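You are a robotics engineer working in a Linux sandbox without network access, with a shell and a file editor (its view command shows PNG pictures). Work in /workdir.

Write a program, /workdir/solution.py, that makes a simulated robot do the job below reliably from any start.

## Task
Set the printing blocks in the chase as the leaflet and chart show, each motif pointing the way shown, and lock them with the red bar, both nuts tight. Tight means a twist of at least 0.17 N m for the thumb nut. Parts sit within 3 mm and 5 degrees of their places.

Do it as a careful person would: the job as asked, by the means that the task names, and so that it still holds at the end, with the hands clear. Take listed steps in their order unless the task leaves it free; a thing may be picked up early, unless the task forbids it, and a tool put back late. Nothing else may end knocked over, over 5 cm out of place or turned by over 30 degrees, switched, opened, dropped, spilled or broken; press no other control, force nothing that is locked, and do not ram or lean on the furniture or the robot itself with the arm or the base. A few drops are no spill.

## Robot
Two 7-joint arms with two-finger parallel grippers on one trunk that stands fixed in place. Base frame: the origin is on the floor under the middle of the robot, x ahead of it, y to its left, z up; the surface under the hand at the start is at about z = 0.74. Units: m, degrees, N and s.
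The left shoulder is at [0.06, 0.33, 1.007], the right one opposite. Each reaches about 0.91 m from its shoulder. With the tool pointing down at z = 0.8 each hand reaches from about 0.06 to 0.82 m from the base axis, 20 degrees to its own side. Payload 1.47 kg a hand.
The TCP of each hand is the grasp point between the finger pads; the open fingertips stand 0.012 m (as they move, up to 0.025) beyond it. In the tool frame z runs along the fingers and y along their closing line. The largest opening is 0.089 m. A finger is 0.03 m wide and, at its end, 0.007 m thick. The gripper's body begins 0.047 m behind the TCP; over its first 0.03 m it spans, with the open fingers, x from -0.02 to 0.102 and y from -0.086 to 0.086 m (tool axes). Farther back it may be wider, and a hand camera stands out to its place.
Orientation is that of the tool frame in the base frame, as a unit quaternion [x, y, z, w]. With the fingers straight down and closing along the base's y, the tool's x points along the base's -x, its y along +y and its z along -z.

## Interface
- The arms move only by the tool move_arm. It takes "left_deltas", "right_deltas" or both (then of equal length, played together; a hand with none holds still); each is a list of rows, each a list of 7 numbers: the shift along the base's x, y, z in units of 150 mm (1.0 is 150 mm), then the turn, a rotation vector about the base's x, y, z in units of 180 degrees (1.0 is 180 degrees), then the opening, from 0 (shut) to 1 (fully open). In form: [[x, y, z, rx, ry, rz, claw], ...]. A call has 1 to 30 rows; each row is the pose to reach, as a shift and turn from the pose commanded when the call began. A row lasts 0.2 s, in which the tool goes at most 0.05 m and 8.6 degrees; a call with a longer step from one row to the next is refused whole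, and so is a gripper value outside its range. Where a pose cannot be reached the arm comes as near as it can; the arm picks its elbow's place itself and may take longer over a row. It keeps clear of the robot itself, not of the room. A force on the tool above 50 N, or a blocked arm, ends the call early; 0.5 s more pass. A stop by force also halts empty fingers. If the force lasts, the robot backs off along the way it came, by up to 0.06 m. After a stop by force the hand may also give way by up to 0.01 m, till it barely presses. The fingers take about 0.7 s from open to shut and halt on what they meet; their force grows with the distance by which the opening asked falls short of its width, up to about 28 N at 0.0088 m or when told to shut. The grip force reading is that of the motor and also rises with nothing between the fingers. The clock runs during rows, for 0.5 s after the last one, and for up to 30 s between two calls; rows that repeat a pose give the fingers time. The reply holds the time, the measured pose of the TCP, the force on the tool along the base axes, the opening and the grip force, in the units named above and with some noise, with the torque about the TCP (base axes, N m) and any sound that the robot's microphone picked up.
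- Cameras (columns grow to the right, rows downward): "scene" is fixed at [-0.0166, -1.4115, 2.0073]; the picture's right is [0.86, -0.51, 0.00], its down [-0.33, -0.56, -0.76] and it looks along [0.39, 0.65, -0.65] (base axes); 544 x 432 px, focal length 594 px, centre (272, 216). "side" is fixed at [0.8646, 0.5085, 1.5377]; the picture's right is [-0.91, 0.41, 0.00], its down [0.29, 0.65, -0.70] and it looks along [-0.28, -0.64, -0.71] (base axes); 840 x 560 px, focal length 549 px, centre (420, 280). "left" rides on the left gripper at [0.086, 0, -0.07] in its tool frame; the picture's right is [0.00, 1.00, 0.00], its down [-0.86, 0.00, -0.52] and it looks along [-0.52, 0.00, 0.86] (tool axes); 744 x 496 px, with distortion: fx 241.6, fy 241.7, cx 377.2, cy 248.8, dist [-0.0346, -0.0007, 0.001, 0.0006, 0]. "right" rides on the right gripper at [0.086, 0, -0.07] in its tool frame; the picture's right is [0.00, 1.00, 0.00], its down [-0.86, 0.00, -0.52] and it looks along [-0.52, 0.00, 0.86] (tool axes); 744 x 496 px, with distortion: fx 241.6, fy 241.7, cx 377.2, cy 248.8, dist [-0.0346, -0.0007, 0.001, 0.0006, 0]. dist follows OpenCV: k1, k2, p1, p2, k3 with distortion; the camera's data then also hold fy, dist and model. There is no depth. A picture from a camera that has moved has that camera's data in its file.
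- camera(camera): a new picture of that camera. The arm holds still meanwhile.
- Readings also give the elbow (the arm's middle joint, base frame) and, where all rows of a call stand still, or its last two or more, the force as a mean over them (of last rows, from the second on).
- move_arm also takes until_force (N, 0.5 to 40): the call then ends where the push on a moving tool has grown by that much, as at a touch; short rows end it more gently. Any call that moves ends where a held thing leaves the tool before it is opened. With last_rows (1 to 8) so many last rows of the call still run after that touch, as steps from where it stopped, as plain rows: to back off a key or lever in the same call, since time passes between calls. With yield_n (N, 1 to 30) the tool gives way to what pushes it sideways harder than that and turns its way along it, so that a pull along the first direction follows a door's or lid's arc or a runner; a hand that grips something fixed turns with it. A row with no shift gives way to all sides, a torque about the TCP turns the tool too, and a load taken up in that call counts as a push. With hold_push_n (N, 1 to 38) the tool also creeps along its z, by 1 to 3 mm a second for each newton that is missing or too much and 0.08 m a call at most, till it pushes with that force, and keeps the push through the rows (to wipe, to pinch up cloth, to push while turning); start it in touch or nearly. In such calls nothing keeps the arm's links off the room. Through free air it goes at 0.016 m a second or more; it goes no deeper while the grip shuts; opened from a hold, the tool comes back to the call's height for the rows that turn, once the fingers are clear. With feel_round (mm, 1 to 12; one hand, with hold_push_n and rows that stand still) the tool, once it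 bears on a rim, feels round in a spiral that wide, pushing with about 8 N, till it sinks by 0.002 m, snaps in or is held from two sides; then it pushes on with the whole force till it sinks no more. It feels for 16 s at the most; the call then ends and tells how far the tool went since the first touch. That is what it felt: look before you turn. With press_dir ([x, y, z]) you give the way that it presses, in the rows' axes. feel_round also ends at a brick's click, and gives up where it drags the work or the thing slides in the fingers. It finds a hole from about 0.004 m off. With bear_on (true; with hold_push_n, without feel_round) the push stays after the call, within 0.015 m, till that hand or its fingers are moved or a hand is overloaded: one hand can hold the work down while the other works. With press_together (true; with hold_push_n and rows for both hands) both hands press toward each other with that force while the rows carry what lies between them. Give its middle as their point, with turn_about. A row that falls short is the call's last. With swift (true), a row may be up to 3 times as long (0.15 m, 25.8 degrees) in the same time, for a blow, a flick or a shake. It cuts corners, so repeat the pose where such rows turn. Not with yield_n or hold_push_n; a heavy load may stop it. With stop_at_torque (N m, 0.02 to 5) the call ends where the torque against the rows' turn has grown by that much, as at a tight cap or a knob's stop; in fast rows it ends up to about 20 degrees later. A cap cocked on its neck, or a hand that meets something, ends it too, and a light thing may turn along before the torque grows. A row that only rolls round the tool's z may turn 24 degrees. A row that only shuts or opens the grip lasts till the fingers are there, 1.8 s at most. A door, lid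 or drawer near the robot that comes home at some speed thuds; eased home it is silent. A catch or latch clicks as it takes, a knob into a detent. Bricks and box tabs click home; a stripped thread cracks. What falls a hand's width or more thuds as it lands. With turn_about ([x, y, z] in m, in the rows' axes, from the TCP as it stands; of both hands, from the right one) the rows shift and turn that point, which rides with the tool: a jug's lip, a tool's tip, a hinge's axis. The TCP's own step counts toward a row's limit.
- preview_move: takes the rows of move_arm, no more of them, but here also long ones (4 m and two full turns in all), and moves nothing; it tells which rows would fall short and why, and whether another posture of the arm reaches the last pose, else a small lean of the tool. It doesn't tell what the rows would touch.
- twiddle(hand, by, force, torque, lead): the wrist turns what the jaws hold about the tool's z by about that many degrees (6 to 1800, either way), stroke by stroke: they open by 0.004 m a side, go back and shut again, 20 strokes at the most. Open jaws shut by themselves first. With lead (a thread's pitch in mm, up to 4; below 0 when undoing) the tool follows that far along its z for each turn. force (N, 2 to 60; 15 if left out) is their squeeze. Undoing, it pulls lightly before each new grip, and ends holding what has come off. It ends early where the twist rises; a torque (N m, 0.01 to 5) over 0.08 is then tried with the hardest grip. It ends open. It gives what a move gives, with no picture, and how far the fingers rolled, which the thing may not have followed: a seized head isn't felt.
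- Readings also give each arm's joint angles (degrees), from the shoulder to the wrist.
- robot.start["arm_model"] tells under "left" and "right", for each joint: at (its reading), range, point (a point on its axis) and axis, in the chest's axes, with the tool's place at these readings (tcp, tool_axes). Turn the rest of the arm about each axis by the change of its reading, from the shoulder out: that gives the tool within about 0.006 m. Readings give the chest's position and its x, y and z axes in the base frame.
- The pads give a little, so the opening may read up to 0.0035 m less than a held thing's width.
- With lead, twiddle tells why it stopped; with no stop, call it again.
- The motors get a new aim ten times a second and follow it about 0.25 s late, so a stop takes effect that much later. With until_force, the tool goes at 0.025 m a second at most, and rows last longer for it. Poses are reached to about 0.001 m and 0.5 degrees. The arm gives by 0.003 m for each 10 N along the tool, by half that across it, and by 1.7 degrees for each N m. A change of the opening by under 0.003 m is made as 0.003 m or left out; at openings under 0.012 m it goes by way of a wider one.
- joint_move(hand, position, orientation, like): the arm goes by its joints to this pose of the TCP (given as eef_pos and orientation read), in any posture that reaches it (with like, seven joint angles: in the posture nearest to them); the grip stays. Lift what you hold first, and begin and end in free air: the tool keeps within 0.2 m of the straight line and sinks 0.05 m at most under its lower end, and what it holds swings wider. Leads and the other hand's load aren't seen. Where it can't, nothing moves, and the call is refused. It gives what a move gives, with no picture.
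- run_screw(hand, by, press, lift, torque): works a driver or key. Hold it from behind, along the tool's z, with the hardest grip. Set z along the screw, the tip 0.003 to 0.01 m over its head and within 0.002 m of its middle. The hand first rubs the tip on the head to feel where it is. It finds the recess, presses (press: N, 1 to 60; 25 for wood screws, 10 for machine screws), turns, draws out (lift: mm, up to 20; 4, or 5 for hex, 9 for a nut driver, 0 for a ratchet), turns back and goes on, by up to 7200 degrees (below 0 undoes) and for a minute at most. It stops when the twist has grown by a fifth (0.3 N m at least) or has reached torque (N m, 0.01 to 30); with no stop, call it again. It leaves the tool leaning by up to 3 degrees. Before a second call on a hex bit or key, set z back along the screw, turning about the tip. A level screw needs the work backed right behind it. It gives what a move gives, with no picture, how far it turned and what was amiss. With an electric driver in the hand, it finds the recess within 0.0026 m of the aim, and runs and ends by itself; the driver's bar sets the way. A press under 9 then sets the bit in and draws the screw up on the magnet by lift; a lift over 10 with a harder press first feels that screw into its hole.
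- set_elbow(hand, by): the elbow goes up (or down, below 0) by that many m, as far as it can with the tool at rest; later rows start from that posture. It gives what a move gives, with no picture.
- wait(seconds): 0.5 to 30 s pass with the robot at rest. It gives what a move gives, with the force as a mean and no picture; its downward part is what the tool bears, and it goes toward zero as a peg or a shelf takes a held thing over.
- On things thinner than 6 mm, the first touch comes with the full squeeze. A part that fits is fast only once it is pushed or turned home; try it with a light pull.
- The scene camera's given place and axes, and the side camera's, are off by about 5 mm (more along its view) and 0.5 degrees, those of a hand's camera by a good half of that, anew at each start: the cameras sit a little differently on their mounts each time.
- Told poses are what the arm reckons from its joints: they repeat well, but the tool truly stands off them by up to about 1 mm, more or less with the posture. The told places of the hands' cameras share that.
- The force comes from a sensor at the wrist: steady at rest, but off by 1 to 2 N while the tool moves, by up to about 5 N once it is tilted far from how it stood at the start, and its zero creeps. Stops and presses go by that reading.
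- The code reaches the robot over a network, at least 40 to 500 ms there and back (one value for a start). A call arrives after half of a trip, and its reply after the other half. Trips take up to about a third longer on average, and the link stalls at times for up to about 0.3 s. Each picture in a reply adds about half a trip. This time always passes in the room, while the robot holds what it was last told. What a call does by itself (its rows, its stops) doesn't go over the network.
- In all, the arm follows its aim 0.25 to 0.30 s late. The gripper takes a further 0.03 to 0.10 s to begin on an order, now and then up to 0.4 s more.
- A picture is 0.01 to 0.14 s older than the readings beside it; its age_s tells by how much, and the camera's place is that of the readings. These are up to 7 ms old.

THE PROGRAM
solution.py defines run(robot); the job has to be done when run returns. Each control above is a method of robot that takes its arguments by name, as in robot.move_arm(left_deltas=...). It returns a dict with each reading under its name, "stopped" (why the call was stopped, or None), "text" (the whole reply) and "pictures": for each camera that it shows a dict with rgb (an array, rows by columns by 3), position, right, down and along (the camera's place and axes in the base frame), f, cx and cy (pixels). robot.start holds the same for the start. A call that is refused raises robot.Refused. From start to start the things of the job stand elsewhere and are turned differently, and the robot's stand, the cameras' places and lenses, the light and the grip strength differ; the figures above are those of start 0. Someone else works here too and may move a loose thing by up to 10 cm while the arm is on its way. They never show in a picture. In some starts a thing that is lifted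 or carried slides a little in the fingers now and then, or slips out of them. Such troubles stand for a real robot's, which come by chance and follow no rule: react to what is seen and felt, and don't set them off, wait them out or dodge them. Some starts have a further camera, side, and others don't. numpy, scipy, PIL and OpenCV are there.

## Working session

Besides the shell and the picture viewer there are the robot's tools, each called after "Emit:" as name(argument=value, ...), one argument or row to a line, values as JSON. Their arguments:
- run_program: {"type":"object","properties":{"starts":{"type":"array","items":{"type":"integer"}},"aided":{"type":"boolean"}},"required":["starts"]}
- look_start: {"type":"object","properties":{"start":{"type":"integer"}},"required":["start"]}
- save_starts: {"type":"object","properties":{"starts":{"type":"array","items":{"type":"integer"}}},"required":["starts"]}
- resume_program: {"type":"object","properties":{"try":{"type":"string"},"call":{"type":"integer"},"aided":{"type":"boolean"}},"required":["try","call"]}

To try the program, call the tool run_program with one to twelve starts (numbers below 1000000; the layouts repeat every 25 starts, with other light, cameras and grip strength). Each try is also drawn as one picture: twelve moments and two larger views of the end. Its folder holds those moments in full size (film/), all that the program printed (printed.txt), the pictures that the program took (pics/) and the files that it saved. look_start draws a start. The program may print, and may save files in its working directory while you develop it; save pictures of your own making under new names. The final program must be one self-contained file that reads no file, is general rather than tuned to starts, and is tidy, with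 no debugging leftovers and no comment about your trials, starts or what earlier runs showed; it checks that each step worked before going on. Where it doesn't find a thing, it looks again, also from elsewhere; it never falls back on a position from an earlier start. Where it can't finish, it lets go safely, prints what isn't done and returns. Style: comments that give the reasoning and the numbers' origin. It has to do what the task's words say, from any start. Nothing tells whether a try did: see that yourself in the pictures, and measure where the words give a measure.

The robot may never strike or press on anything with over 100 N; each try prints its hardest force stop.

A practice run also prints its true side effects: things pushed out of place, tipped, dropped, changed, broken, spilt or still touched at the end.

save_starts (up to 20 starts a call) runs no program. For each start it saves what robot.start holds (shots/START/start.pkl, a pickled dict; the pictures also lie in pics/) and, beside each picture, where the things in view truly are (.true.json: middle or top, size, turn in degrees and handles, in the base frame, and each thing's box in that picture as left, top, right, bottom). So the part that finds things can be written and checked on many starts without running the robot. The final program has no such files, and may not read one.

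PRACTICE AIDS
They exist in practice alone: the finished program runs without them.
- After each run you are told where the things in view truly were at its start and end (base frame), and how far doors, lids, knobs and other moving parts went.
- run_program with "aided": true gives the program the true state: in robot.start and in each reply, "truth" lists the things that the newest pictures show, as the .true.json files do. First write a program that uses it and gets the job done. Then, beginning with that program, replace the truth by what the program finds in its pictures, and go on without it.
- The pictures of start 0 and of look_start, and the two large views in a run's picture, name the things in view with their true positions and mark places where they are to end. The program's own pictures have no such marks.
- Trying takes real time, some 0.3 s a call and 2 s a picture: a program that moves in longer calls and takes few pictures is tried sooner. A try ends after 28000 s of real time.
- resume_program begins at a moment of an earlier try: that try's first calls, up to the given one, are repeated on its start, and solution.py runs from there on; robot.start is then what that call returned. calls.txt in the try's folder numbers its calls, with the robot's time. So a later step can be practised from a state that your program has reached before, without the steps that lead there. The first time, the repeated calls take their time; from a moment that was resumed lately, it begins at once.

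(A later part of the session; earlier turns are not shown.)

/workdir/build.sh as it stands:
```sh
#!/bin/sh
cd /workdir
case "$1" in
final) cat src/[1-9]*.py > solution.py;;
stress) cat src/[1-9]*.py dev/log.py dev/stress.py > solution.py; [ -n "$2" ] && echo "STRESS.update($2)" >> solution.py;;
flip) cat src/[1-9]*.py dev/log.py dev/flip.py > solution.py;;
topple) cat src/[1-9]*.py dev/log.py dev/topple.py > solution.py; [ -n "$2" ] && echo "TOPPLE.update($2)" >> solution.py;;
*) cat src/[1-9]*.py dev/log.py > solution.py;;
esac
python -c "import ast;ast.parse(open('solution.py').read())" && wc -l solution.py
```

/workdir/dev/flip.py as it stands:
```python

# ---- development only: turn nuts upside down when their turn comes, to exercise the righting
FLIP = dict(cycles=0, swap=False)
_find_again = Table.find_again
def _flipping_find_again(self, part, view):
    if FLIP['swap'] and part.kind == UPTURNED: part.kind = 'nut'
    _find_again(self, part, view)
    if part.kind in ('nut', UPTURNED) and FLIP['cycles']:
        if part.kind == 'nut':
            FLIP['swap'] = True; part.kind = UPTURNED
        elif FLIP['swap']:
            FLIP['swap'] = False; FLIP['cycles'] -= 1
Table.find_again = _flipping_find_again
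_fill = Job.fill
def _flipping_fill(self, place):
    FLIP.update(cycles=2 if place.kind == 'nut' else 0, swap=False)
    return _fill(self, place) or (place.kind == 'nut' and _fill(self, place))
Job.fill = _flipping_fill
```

Emit:
run_program(
  starts=[206,213,216,222],
  aided=true,
)

```text
start 206: the program ran to its end; ended at 1521 s after 773 calls; force stops 0; side effects: none; picture: runs/036_start206/film.png
truly, at the start (base frame, m): flower block middle [0.484, -0.093, 0.752], turned 179.0 degrees; leaf block middle [0.794, 0.179, 0.752], turned 101.0 degrees; tulip block middle [0.51, -0.489, 0.752], turned -133.0 degrees; half spacer middle [0.503, 0.05, 0.748], turned -54.0 degrees; tulip block middle [0.657, 0.407, 0.752], turned -111.0 degrees; flower block middle [0.465, -0.299, 0.752], turned 20.0 degrees; leaf block middle [0.584, 0.28, 0.752], turned 138.0 degrees; flower block middle [0.631, -0.443, 0.752], turned 138.0 degrees; leaf block middle [0.605, -0.246, 0.752], turned -130.0 degrees; tulip block middle [0.581, 0.188, 0.752], turned -123.0 degrees; half spacer middle [0.643, -0.371, 0.748], turned -119.0 degrees; tulip block middle [0.713, -0.506, 0.752], turned -163.0 degrees; flower block middle [0.554, -0.314, 0.752], turned 85.0 degrees; leaf block middle [0.6, 0.115, 0.752], turned 80.0 degrees; locking bar middle [0.854, -0.01, 0.751], turned -90.0 degrees; thumb nut middle [0.415, 0.132, 0.746], turned 89.0 degrees
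truly, at the end (base frame, m): flower block middle [0.73, 0.043, 0.76], turned -180.0 degrees; leaf block middle [0.63, -0.143, 0.76], turned 90.0 degrees; tulip block middle [0.65, -0.081, 0.76], turned -90.0 degrees; half spacer middle [0.74, -0.019, 0.755], turned -90.0 degrees; tulip block middle [0.65, 0.043, 0.76], turned -90.0 degrees; flower block middle [0.67, -0.018, 0.76], turned 0.0 degrees; leaf block middle [0.69, 0.043, 0.76], turned -90.0 degrees; flower block middle [0.67, -0.143, 0.76], turned -180.0 degrees; leaf block middle [0.69, -0.08, 0.76], turned -90.0 degrees; tulip block middle [0.71, -0.019, 0.76], turned 90.0 degrees; half spacer middle [0.74, -0.142, 0.756], turned -90.0 degrees; tulip block middle [0.71, -0.142, 0.76], turned 90.0 degrees; flower block middle [0.73, -0.08, 0.76], turned 90.0 degrees; leaf block middle [0.63, -0.019, 0.76], turned 90.0 degrees; locking bar middle [0.592, -0.05, 0.759], turned -90.0 degrees; thumb nut middle [0.572, 0.035, 0.764], turned 105.0 degrees
TOPPLED spacer [('spacer on its edge', np.float64(0.46))]
opple
    job.pick(part, move.grip)
    ~~~~~~~~^^^^^^^^^^^^^^^^^
  File "solution.py", line 1722, in g
    r = f(self, *a, **k)
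  File "solution.py", line 1436, in pick
    self.check_grip(grip)
    ~~~~~~~~~~~~~~~^^^^^^
  File "solution.py", line 1443, in check_grip
    raise Mishap("the part isn't in the fingers as it should be")
<run_path>.Mishap: the part isn't in the fingers as it should be

.grip.T, beyond=4 * MM); job.let_go()
    ~~~~~~~~~~~^^^^^^^^^^^^^^^^^^^^^^^^^^^^^^^^^^^^^^^^
  File "solution.py", line 889, in travel
    self.follow(self.route(target))
    ~~~~~~~~~~~^^^^^^^^^^^^^^^^^^^^
  File "solution.py", line 840, in follow
    raise Mishap(stopped)
<run_path>.Mishap: stopped in row 20 (right hand): the held thing left the tool; the commanded pose is now the measured one

TOPPLED tulip [('block on its side', np.float64(0.6))]
the spacer of column 2: the spacer isn't where it was
Done.

start 213: the program ran to its end; ended at 1377 s after 688 calls; force stops 0; side effects: none; picture: runs/036_start213/film.png
truly, at the start (base frame, m): flower block middle [0.704, 0.228, 0.752], turned 95.0 degrees; leaf block middle [0.696, 0.394, 0.752], turned 157.0 degrees; tulip block middle [0.351, -0.103, 0.752], turned -80.0 degrees; half spacer middle [0.818, 0.12, 0.748], turned -5.0 degrees; tulip block middle [0.537, 0.243, 0.752], turned -116.0 degrees; flower block middle [0.518, -0.496, 0.752], turned -144.0 degrees; leaf block middle [0.498, 0.316, 0.752], turned 27.0 degrees; flower block middle [0.725, -0.271, 0.752], turned 154.0 degrees; leaf block middle [0.459, 0.037, 0.752], turned 95.0 degrees; tulip block middle [0.476, 0.149, 0.752], turned -130.0 degrees; half spacer middle [0.715, -0.175, 0.748], turned -4.0 degrees; tulip block middle [0.638, -0.293, 0.752], turned 59.0 degrees; flower block middle [0.396, -0.244, 0.752], turned -174.0 degrees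; leaf block middle [0.801, 0.248, 0.752], turned 66.0 degrees; locking bar middle [0.804, -0.027, 0.751], turned -88.0 degrees; thumb nut middle [0.632, 0.325, 0.746], turned -57.0 degrees
truly, at the end (base frame, m): flower block middle [0.68, 0.093, 0.76], turned 90.0 degrees; leaf block middle [0.64, 0.093, 0.76], turned -90.0 degrees; tulip block middle [0.6, -0.03, 0.76], turned -90.0 degrees; half spacer middle [0.69, -0.093, 0.756], turned -90.0 degrees; tulip block middle [0.6, 0.093, 0.76], turned -90.0 degrees; flower block middle [0.62, -0.093, 0.76], turned -90.0 degrees; leaf block middle [0.58, 0.031, 0.76], turned 90.0 degrees; flower block middle [0.68, -0.03, 0.76], turned -180.0 degrees; leaf block middle [0.64, -0.03, 0.76], turned -90.0 degrees; tulip block middle [0.66, 0.032, 0.76], turned 90.0 degrees; half spacer middle [0.69, 0.031, 0.756], turned -90.0 degrees; tulip block middle [0.66, -0.092, 0.76], turned 90.0 degrees; flower block middle [0.62, 0.031, 0.76], turned -90.0 degrees; leaf block middle [0.58, -0.093, 0.76], turned 90.0 degrees; locking bar middle [0.542, 0.0, 0.759], turned -90.0 degrees; thumb nut middle [0.522, 0.085, 0.764], turned -40.0 degrees
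TOPPLED spacer [('spacer', np.float64(0.57))]
TOPPLED spacer [('spacer on its edge', np.float64(0.56))]
cannot topple leaf
TOPPLED tulip [('block on its side', np.float64(0.73))]
Done.

start 216: the program ran to its end; ended at 1405 s after 811 calls; force stops 0; side effects: none; picture: runs/036_start216/film.png
truly, at the start (base frame, m): flower block middle [0.491, -0.033, 0.752], turned 104.0 degrees; leaf block middle [0.79, 0.142, 0.752], turned 75.0 degrees; tulip block middle [0.749, -0.547, 0.752], turned 132.0 degrees; half spacer middle [0.81, 0.055, 0.748], turned 111.0 degrees; tulip block middle [0.353, 0.132, 0.752], turned -100.0 degrees; flower block middle [0.445, -0.397, 0.752], turned -150.0 degrees; leaf block middle [0.73, 0.252, 0.752], turned 78.0 degrees; flower block middle [0.617, -0.574, 0.752], turned 91.0 degrees; leaf block middle [0.418, -0.579, 0.752], turned -162.0 degrees; tulip block middle [0.547, 0.127, 0.752], turned -125.0 degrees; half spacer middle [0.688, -0.557, 0.748], turned 98.0 degrees; tulip block middle [0.527, -0.421, 0.752], turned 50.0 degrees; flower block middle [0.619, -0.49, 0.752], turned -22.0 degrees; leaf block middle [0.383, -0.13, 0.752], turned -56.0 degrees; locking bar middle [0.786, -0.181, 0.751], turned -83.0 degrees; thumb nut middle [0.643, 0.023, 0.746], turned 160.0 degrees
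truly, at the end (base frame, m): flower block middle [0.68, -0.106, 0.76], turned 90.0 degrees; leaf block middle [0.58, -0.293, 0.76], turned 90.0 degrees; tulip block middle [0.66, -0.293, 0.76], turned 90.0 degrees; half spacer middle [0.69, -0.292, 0.756], turned 90.0 degrees; tulip block middle [0.6, -0.106, 0.76], turned -90.0 degrees; flower block middle [0.62, -0.168, 0.76], turned 180.0 degrees; leaf block middle [0.58, -0.169, 0.76], turned 90.0 degrees; flower block middle [0.62, -0.293, 0.76], turned 90.0 degrees; leaf block middle [0.64, -0.231, 0.76], turned -90.0 degrees; tulip block middle [0.66, -0.169, 0.76], turned 90.0 degrees; half spacer middle [0.69, -0.168, 0.756], turned -90.0 degrees; tulip block middle [0.6, -0.231, 0.76], turned -90.0 degrees; flower block middle [0.68, -0.23, 0.76], turned 0.0 degrees; leaf block middle [0.64, -0.106, 0.76], turned -90.0 degrees; locking bar middle [0.543, -0.2, 0.759], turned -90.0 degrees; thumb nut middle [0.522, -0.115, 0.764], turned 157.0 degrees
cannot topple spacer
cannot topple spacer
TOPPLED leaf [('block on its side', np.float64(0.72))]
TOPPLED again leaf [('block on its back', np.float64(0.71))]
TOPPLED tulip [('block on its side', np.float64(0.68))]
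Done.

start 222: the program ran to its end; ended at 1759 s after 968 calls; force stops 0; side effects: none; picture: runs/036_start222/film.png
truly, at the start (base frame, m): flower block middle [0.643, 0.078, 0.752], turned -31.0 degrees; leaf block middle [0.777, 0.158, 0.752], turned -2.0 degrees; tulip block middle [0.392, -0.14, 0.752], turned 180.0 degrees; half spacer middle [0.616, 0.155, 0.748], turned 136.0 degrees; tulip block middle [0.454, 0.238, 0.752], turned 108.0 degrees; flower block middle [0.799, -0.235, 0.752], turned -59.0 degrees; leaf block middle [0.54, 0.242, 0.752], turned 116.0 degrees; flower block middle [0.564, -0.395, 0.752], turned 145.0 degrees; leaf block middle [0.798, -0.463, 0.752], turned -107.0 degrees; tulip block middle [0.777, 0.254, 0.752], turned -173.0 degrees; half spacer middle [0.55, -0.301, 0.748], turned 5.0 degrees; tulip block middle [0.493, -0.484, 0.752], turned 1.0 degrees; flower block middle [0.477, -0.234, 0.752], turned -2.0 degrees; leaf block middle [0.485, 0.067, 0.752], turned 16.0 degrees; locking bar middle [0.781, -0.025, 0.751], turned -86.0 degrees; thumb nut middle [0.545, 0.115, 0.746], turned -75.0 degrees
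truly, at the end (base frame, m): flower block middle [0.68, -0.006, 0.76], turned -90.0 degrees; leaf block middle [0.58, -0.193, 0.76], turned 90.0 degrees; tulip block middle [0.6, -0.007, 0.76], turned -90.0 degrees; half spacer middle [0.69, -0.192, 0.755], turned 90.0 degrees; tulip block middle [0.66, -0.069, 0.76], turned 90.0 degrees; flower block middle [0.62, -0.193, 0.76], turned -90.0 degrees; leaf block middle [0.58, -0.069, 0.76], turned 90.0 degrees; flower block middle [0.68, -0.131, 0.76], turned 180.0 degrees; leaf block middle [0.64, -0.13, 0.76], turned -90.0 degrees; tulip block middle [0.66, -0.192, 0.76], turned 90.0 degrees; half spacer middle [0.69, -0.068, 0.756], turned 90.0 degrees; tulip block middle [0.6, -0.13, 0.76], turned -90.0 degrees; flower block middle [0.62, -0.069, 0.76], turned 0.0 degrees; leaf block middle [0.64, -0.006, 0.76], turned -90.0 degrees; locking bar middle [0.542, -0.1, 0.759], turned -90.0 degrees; thumb nut middle [0.522, -0.015, 0.764], turned -61.0 degrees
TOPPLED spacer [('spacer on its edge', np.float64(0.44))]
TOPPLED spacer [('spacer', np.float64(0.66))]
TOPPLED leaf [('block on its side', np.float64(0.68))]
TOPPLED again leaf [('block on its back', np.float64(0.65))]
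ve.grip.T, beyond=4 * MM); job.let_go()
    ~~~~~~~~~~~^^^^^^^^^^^^^^^^^^^^^^^^^^^^^^^^^^^^^^^^
  File "solution.py", line 889, in travel
    self.follow(self.route(target))
    ~~~~~~~~~~~^^^^^^^^^^^^^^^^^^^^
  File "solution.py", line 840, in follow
    raise Mishap(stopped)
<run_path>.Mishap: stopped in row 6 (left hand): the held thing left the tool; the commanded pose is now the measured one

the leaf of column 2: stopped in row 7 (left hand): the held thing left the tool; the commanded pose is now the measured one
the tulip of column 4: stopped in row 6 (left hand): the held thing left the tool; the commanded pose is now the measured one
Done.
```

```bash
cd /workdir && ./build.sh final && md5sum solution.py
```

```text
1647 solution.py
a35f5dc4748011be3d16f4c151f271b4  solution.py
```

```bash
cd /workdir && md5sum solution.py && tail -3 solution.py && for s in 206 213 222; do echo "== $s"; grep -E "PRINT|^  pick spacer|^  put_in spacer|TRUE.*half|= survey|find_strays" runs/036_start$s/log.txt | cut -c1-170 | awk '!(/TRUE/ && $0==p){print} {p=$0}' | head -32; done
```

```text
a35f5dc4748011be3d16f4c151f271b4  solution.py

def run(robot):
    Job(robot).do()
== 206
  pick spacer(502.8 50.6 739.6 y35.4 t0.0) 
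      TRUE half[453   3 750] y30 t90
   = find_strays [] sp edge(453,3,738 t1)0.46 sp(644,-372,739 t0)0.62 fl(485,-92,739 t0)0.69 fl(466,-299,740 t0)0.72 fl(555,-315,739 t0)0.72 nu(828,-159,739 t0)0.73 fl(63
PRINT TOPPLED spacer [('spacer on its edge', np.float64(0.46))]
  pick spacer(643.6 -371.6 739.0 y-28.8 t0.0) 
PRINT opple
PRINT .grip.T, beyond=4 * MM); job.let_go()
      TRUE half[453   3 750] y30 t90 tulip[606 200 760] y0 t90
   = find_strays [] bl side(605,200,739 t2)0.60 sp edge(453,3,738 t1)0.46 sp(643,-371,739 t0)0.58 fl(485,-92,739 t0)0.69 fl(466,-299,740 t0)0.72 fl(555,-315,739 t0)0.72 n
PRINT TOPPLED tulip [('block on its side', np.float64(0.6))]
   = find_strays ['tulip', 'spacer', 'block on its side', 'block on its back', 'spacer on its edge', 'spacer on its end'] sp(719,-337,739 t0)0.58 fl(485,-93,739 t0)0.65 f
   = find_strays [] sp edge(454,3,739 t3)0.58 bl side(605,199,740 t1)0.71 sp(719,-337,739 t0)0.58 fl(485,-93,739 t0)0.65 fl(554,-315,739 t0)0.72 fl(466,-299,740 t0)0.73 n
  pick spacer on its edge(454.2 3.4 739.5 y29.5 t2.9) 
   = find_strays ['tulip', 'block on its side', 'block on its back'] sp(477,-0,739 t0)0.51 sp(719,-338,739 t0)0.58 fl(485,-93,739 t0)0.68 fl(466,-299,740 t0)0.70 fl(554,-
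   = find_strays ['tulip', 'block on its side', 'block on its back'] sp(477,-0,739 t0)0.51 sp(719,-338,739 t0)0.58 fl(485,-93,739 t0)0.68 fl(466,-299,740 t0)0.70 fl(554,-
   = find_strays [] bl side(606,199,740 t1)0.78 sp(477,-0,739 t0)0.51 sp(719,-338,739 t0)0.58 fl(485,-93,739 t0)0.68 fl(466,-299,740 t0)0.70 fl(554,-315,739 t0)0.70 nu(82
  pick spacer(477.3 -0.3 738.6 y-0.0 t0.0) 
PRINT the spacer of column 2: the spacer isn't where it was
   = find_strays ['spacer', 'spacer on its edge', 'spacer on its end'] sp(719,-338,739 t0)0.59 fl(485,-92,740 t0)0.70 fl(466,-299,739 t0)0.71 fl(554,-315,739 t0)0.73 tu(7
   = find_strays [] sp(478,1,740 t7)0.57 sp(719,-338,739 t0)0.59 fl(485,-92,740 t0)0.70 fl(466,-299,739 t0)0.71 fl(554,-315,739 t0)0.73 tu(714,-506,740 t0)0.76 nu(828,-15
  pick spacer(478.0 1.3 739.7 y0.9 t7.0) 
  put_in spacer(477.3 -0.2 738.7 y-2.4 t5.2)   the spacer of column 2
      TRUE half[740 -19 755] y0 t180
  pick spacer(719.0 -337.6 739.1 y-31.7 t0.0) 
  put_in spacer(718.5 -336.9 739.2 y-31.6 t0.0)   the spacer of column 4
PRINT Done.
== 213
  pick spacer(714.5 -174.1 738.8 y86.4 t0.0) 
      TRUE half[418 -57 747] y26 t180
   = find_strays [] sp(419,-56,738 t6)0.57 tu(350,-102,740 t0)0.76 tu(637,-293,740 t0)0.77 fl(395,-243,739 t0)0.79 sp(819,121,740 t0)0.80 fl(725,-269,739 t0)0.81 tu(539,2
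PRINT TOPPLED spacer [('spacer', np.float64(0.57))]
  pick spacer(418.6 -55.8 738.3 y25.7 t5.9) 
      TRUE half[429 -47 750] y36 t90
   = find_strays [] sp edge(428,-46,738 t1)0.56 tu(350,-102,740 t0)0.76 tu(637,-293,740 t0)0.77 fl(395,-243,739 t0)0.79 sp(819,121,740 t0)0.80 fl(725,-269,739 t0)0.81 tu(
PRINT TOPPLED spacer [('spacer on its edge', np.float64(0.56))]
PRINT cannot topple leaf
      TRUE tulip[629 228 760] y56 t90 half[429 -47 750] y36 t90
   = find_strays [] bl side(630,228,739 t1)0.73 sp edge(428,-46,738 t1)0.56 tu(350,-102,740 t0)0.76 tu(637,-293,740 t0)0.77 fl(395,-243,739 t0)0.79 sp(819,121,740 t0)0.80
PRINT TOPPLED tulip [('block on its side', np.float64(0.73))]
   = find_strays ['spacer', 'spacer on its edge', 'spacer on its end'] bl side(628,230,738 t1)0.73 tu(637,-292,740 t0)0.73 fl(396,-243,740 t0)0.79 tu(539,243,741 t0)0.79 
   = find_strays ['spacer', 'spacer on its edge', 'spacer on its end'] bl side(628,230,738 t1)0.73 tu(637,-292,740 t0)0.73 fl(396,-243,740 t0)0.79 tu(539,243,741 t0)0.79 
   = find_strays [] sp edge(428,-46,738 t1)0.60 bl side(628,230,738 t1)0.73 tu(637,-292,740 t0)0.73 fl(396,-243,740 t0)0.79 tu(539,243,741 t0)0.79 sp(820,120,740 t0)0.79 
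  pick spacer on its edge(428.0 -45.7 738.0 y35.9 t1.2) 
   = find_strays [] bl side(628,229,740 t3)0.69 sp(427,-53,740 t0)0.67 le(803,248,741 t0)0.71 tu(637,-292,740 t0)0.73 fl(517,-495,740 t0)0.75 sp(819,121,740 t0)0.78 fl(72
  pick spacer(426.9 -52.7 740.3 y-2.4 t0.0) 
  put_in spacer(428.0 -54.3 740.2 y-2.5 t0.0)   the spacer of column 2
  pick spacer(819.8 120.8 739.9 y85.4 t0.0) 
  put_in spacer(819.2 120.0 739.7 y85.2 t0.0)   the spacer of column 4
PRINT Done.
== 222
  pick spacer(616.4 155.6 739.1 y46.3 t0.0) 
      TRUE half[655 201 750] y182 t90
   = find_strays [] sp edge(656,202,738 t1)0.44 fl(643,79,740 t0)0.74 fl(477,-234,740 t0)0.76 sp(549,-301,739 t0)0.76 fl(799,-236,740 t0)0.78 tu(455,239,740 t0)0.79 le(48
PRINT TOPPLED spacer [('spacer on its edge', np.float64(0.44))]
  pick spacer(549.1 -301.2 739.2 y-84.3 t0.0) 
   = find_strays [] sp(520,-352,740 t1)0.66 sp edge(656,202,738 t1)0.44 fl(643,79,740 t0)0.74 fl(477,-234,740 t0)0.76 fl(799,-236,740 t0)0.78 tu(455,239,740 t0)0.79 le(48
PRINT TOPPLED spacer [('spacer', np.float64(0.66))]
      TRUE half[655 201 750] y182 t90 leaf[454  56 760] y60 t90
   = find_strays [] bl side(454,56,739 t1)0.68 sp(520,-352,740 t1)0.66 sp edge(656,202,738 t1)0.44 fl(643,79,740 t0)0.74 fl(477,-234,740 t0)0.76 fl(799,-236,740 t0)0.78 t
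PRINT TOPPLED leaf [('block on its side', np.float64(0.68))]
      TRUE half[655 201 750] y182 t90 leaf[455  49 752] y0 t180
   = find_strays [] bl back(455,50,738 t2)0.65 sp(520,-352,740 t1)0.66 sp edge(656,202,738 t1)0.44 fl(643,79,740 t0)0.74 fl(477,-234,740 t0)0.76 fl(799,-236,740 t0)0.78 t
PRINT TOPPLED again leaf [('block on its back', np.float64(0.65))]
PRINT ve.grip.T, beyond=4 * MM); job.let_go()
   = find_strays ['leaf', 'spacer', 'block on its side', 'block on its back', 'spacer on its edge', 'spacer on its end'] sp(519,-352,739 t0)0.73 fl(644,79,740 t0)0.75 fl(
   = find_strays ['leaf', 'spacer', 'block on its side', 'block on its back', 'spacer on its edge', 'spacer on its end'] sp(519,-352,739 t0)0.73 fl(644,79,740 t0)0.75 fl(
   = find_strays ['spacer', 'spacer on its edge', 'spacer on its end'] bl back(455,50,739 t1)0.67 sp(519,-352,739 t0)0.73 fl(644,79,740 t0)0.75 fl(477,-234,740 t0)0.78 fl
   = find_strays [] sp edge(652,202,739 t10)0.41 bl back(455,50,739 t1)0.67 sp(519,-352,739 t0)0.73 fl(644,79,740 t0)0.75 fl(477,-234,740 t0)0.78 fl(799,-236,740 t0)0.78 
  pick spacer on its edge(652.1 202.0 738.6 y2.8 t9.9) 
      TRUE half[655 203 747] y181 t180 leaf[455  49 752] y0 t180
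   = find_strays ['leaf', 'block on its side', 'block on its back'] sp(656,203,739 t0)0.67 fl(644,79,740 t0)0.74 sp(519,-352,739 t0)0.75 tu(455,239,740 t0)0.78 tu(392,-13
   = find_strays ['leaf', 'block on its side', 'block on its back'] sp(656,203,739 t0)0.67 fl(644,79,740 t0)0.74 sp(519,-352,739 t0)0.75 tu(455,239,740 t0)0.78 tu(392,-13
   = find_strays ['leaf', 'block on its side', 'block on its back'] sp(656,203,739 t0)0.67 fl(644,79,740 t0)0.74 sp(519,-352,739 t0)0.75 tu(455,239,740 t0)0.78 tu(392,-13
   = find_strays [] bl back(455,50,738 t2)0.65 sp(656,203,739 t0)0.67 fl(644,79,740 t0)0.74 sp(519,-352,739 t0)0.75 tu(455,239,740 t0)0.78 tu(392,-138,739 t0)0.79 fl(477,
      TRUE half[655 203 747] y181 t180
      TRUE half[655 203 747] y181 t180 leaf[452  49 760] y-30 t90
   = find_strays ['leaf', 'block on its side', 'block on its back'] sp(656,203,739 t0)0.62 fl(644,79,739 t0)0.74 sp(519,-352,739 t0)0.75 fl(477,-234,739 t0)0.78 tu(455,23
   = find_strays [] bl side(453,49,739 t1)0.75 sp(656,203,739 t0)0.62 fl(644,79,739 t0)0.74 sp(519,-352,739 t0)0.75 fl(477,-234,739 t0)0.78 tu(455,239,740 t0)0.79 fl(799,
      TRUE half[655 203 747] y181 t180
  pick spacer(519.3 -351.7 739.2 y92.5 t0.0) 
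  put_in spacer(519.8 -351.5 739.2 y92.5 t0.0)   the spacer of column 2
  pick spacer(655.9 203.2 739.2 y1.0 t0.0) 
```

```bash
cd /workdir && ./build.sh final && md5sum solution.py && awk 'length>110' solution.py | wc -l && grep -niE "trial|start [0-9]|debug|earlier|practice|truth|open\(|pickle" solution.py; diff backup/solution_030.py solution.py
```

```text
1647 solution.py
a35f5dc4748011be3d16f4c151f271b4  solution.py
0
306c306,307
<     def __init__(self, picture, tool, opening, mount, table_colour=None):
---
>     def __init__(self, picture, tool, opening, mount, table_colour, name):
>         self.name = name
478a480,490
> def nearest_views(views, thing):
>     """The nearest view that shows the thing, and the next nearest by the same camera.
> 
>     The two cameras can disagree by 3 mm, which would spoil a fit in the pictures of both.
>     """
>     top = transform(thing.T, [(0, 0, thing.shape.top)])
>     showing = [view for view in views if view.shows(view.project(top))[0]] or views
>     showing = sorted(showing, key=lambda view: np.linalg.norm(view.eye - top))
>     return [view for view in showing if view.name == showing[0].name][:2]
> 
> 
600c612
<         return np.minimum((red + green + blue) / 3, 0.8)
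---
>         return np.minimum((red + green + blue) / 3 - 0.8, 0)        # 0, like all that no view shows
922c934
<         view = View(picture, self.T, self.opening, self.mount, self.table_colour)
---
>         view = View(picture, self.T, self.opening, self.mount, self.table_colour, self.name)
1045c1057
<         """Find the parts that stand upright on the bare table."""
---
>         """Find the parts that stand upright on the bare table; a doubtful one is left as a hint."""
1047c1059,1060
<         self.add(self.search(views, [kind for kind in self.missing() if kind in KIT]))
---
>         found = self.search(views, [kind for kind in self.missing() if kind in KIT])
>         self.add(part for part in found if part.score > 0.44)
1050c1063
<         """Yield places where a missing part may have fallen over; it takes a close look to tell."""
---
>         """Yield places where a missing part may lie, perhaps fallen over; a close look has to tell."""
1085c1098
<         Pattern times edges scores 0.5 to 0.9 for a part, and under 0.35 for a chance likeness.
---
>         Pattern times edges scores 0.5 to 0.9 for a part, and seldom 0.4 for a chance likeness.
1088a1102
>             near = nearest_views(views, guess)
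1090c1104
<             found.append(fit(views, *rest) if len(views) > 1 else fit_close(views[0], *rest))
---
>             found.append(fit(near, *rest) if len(views) > 1 else fit_close(near[0], *rest))
```

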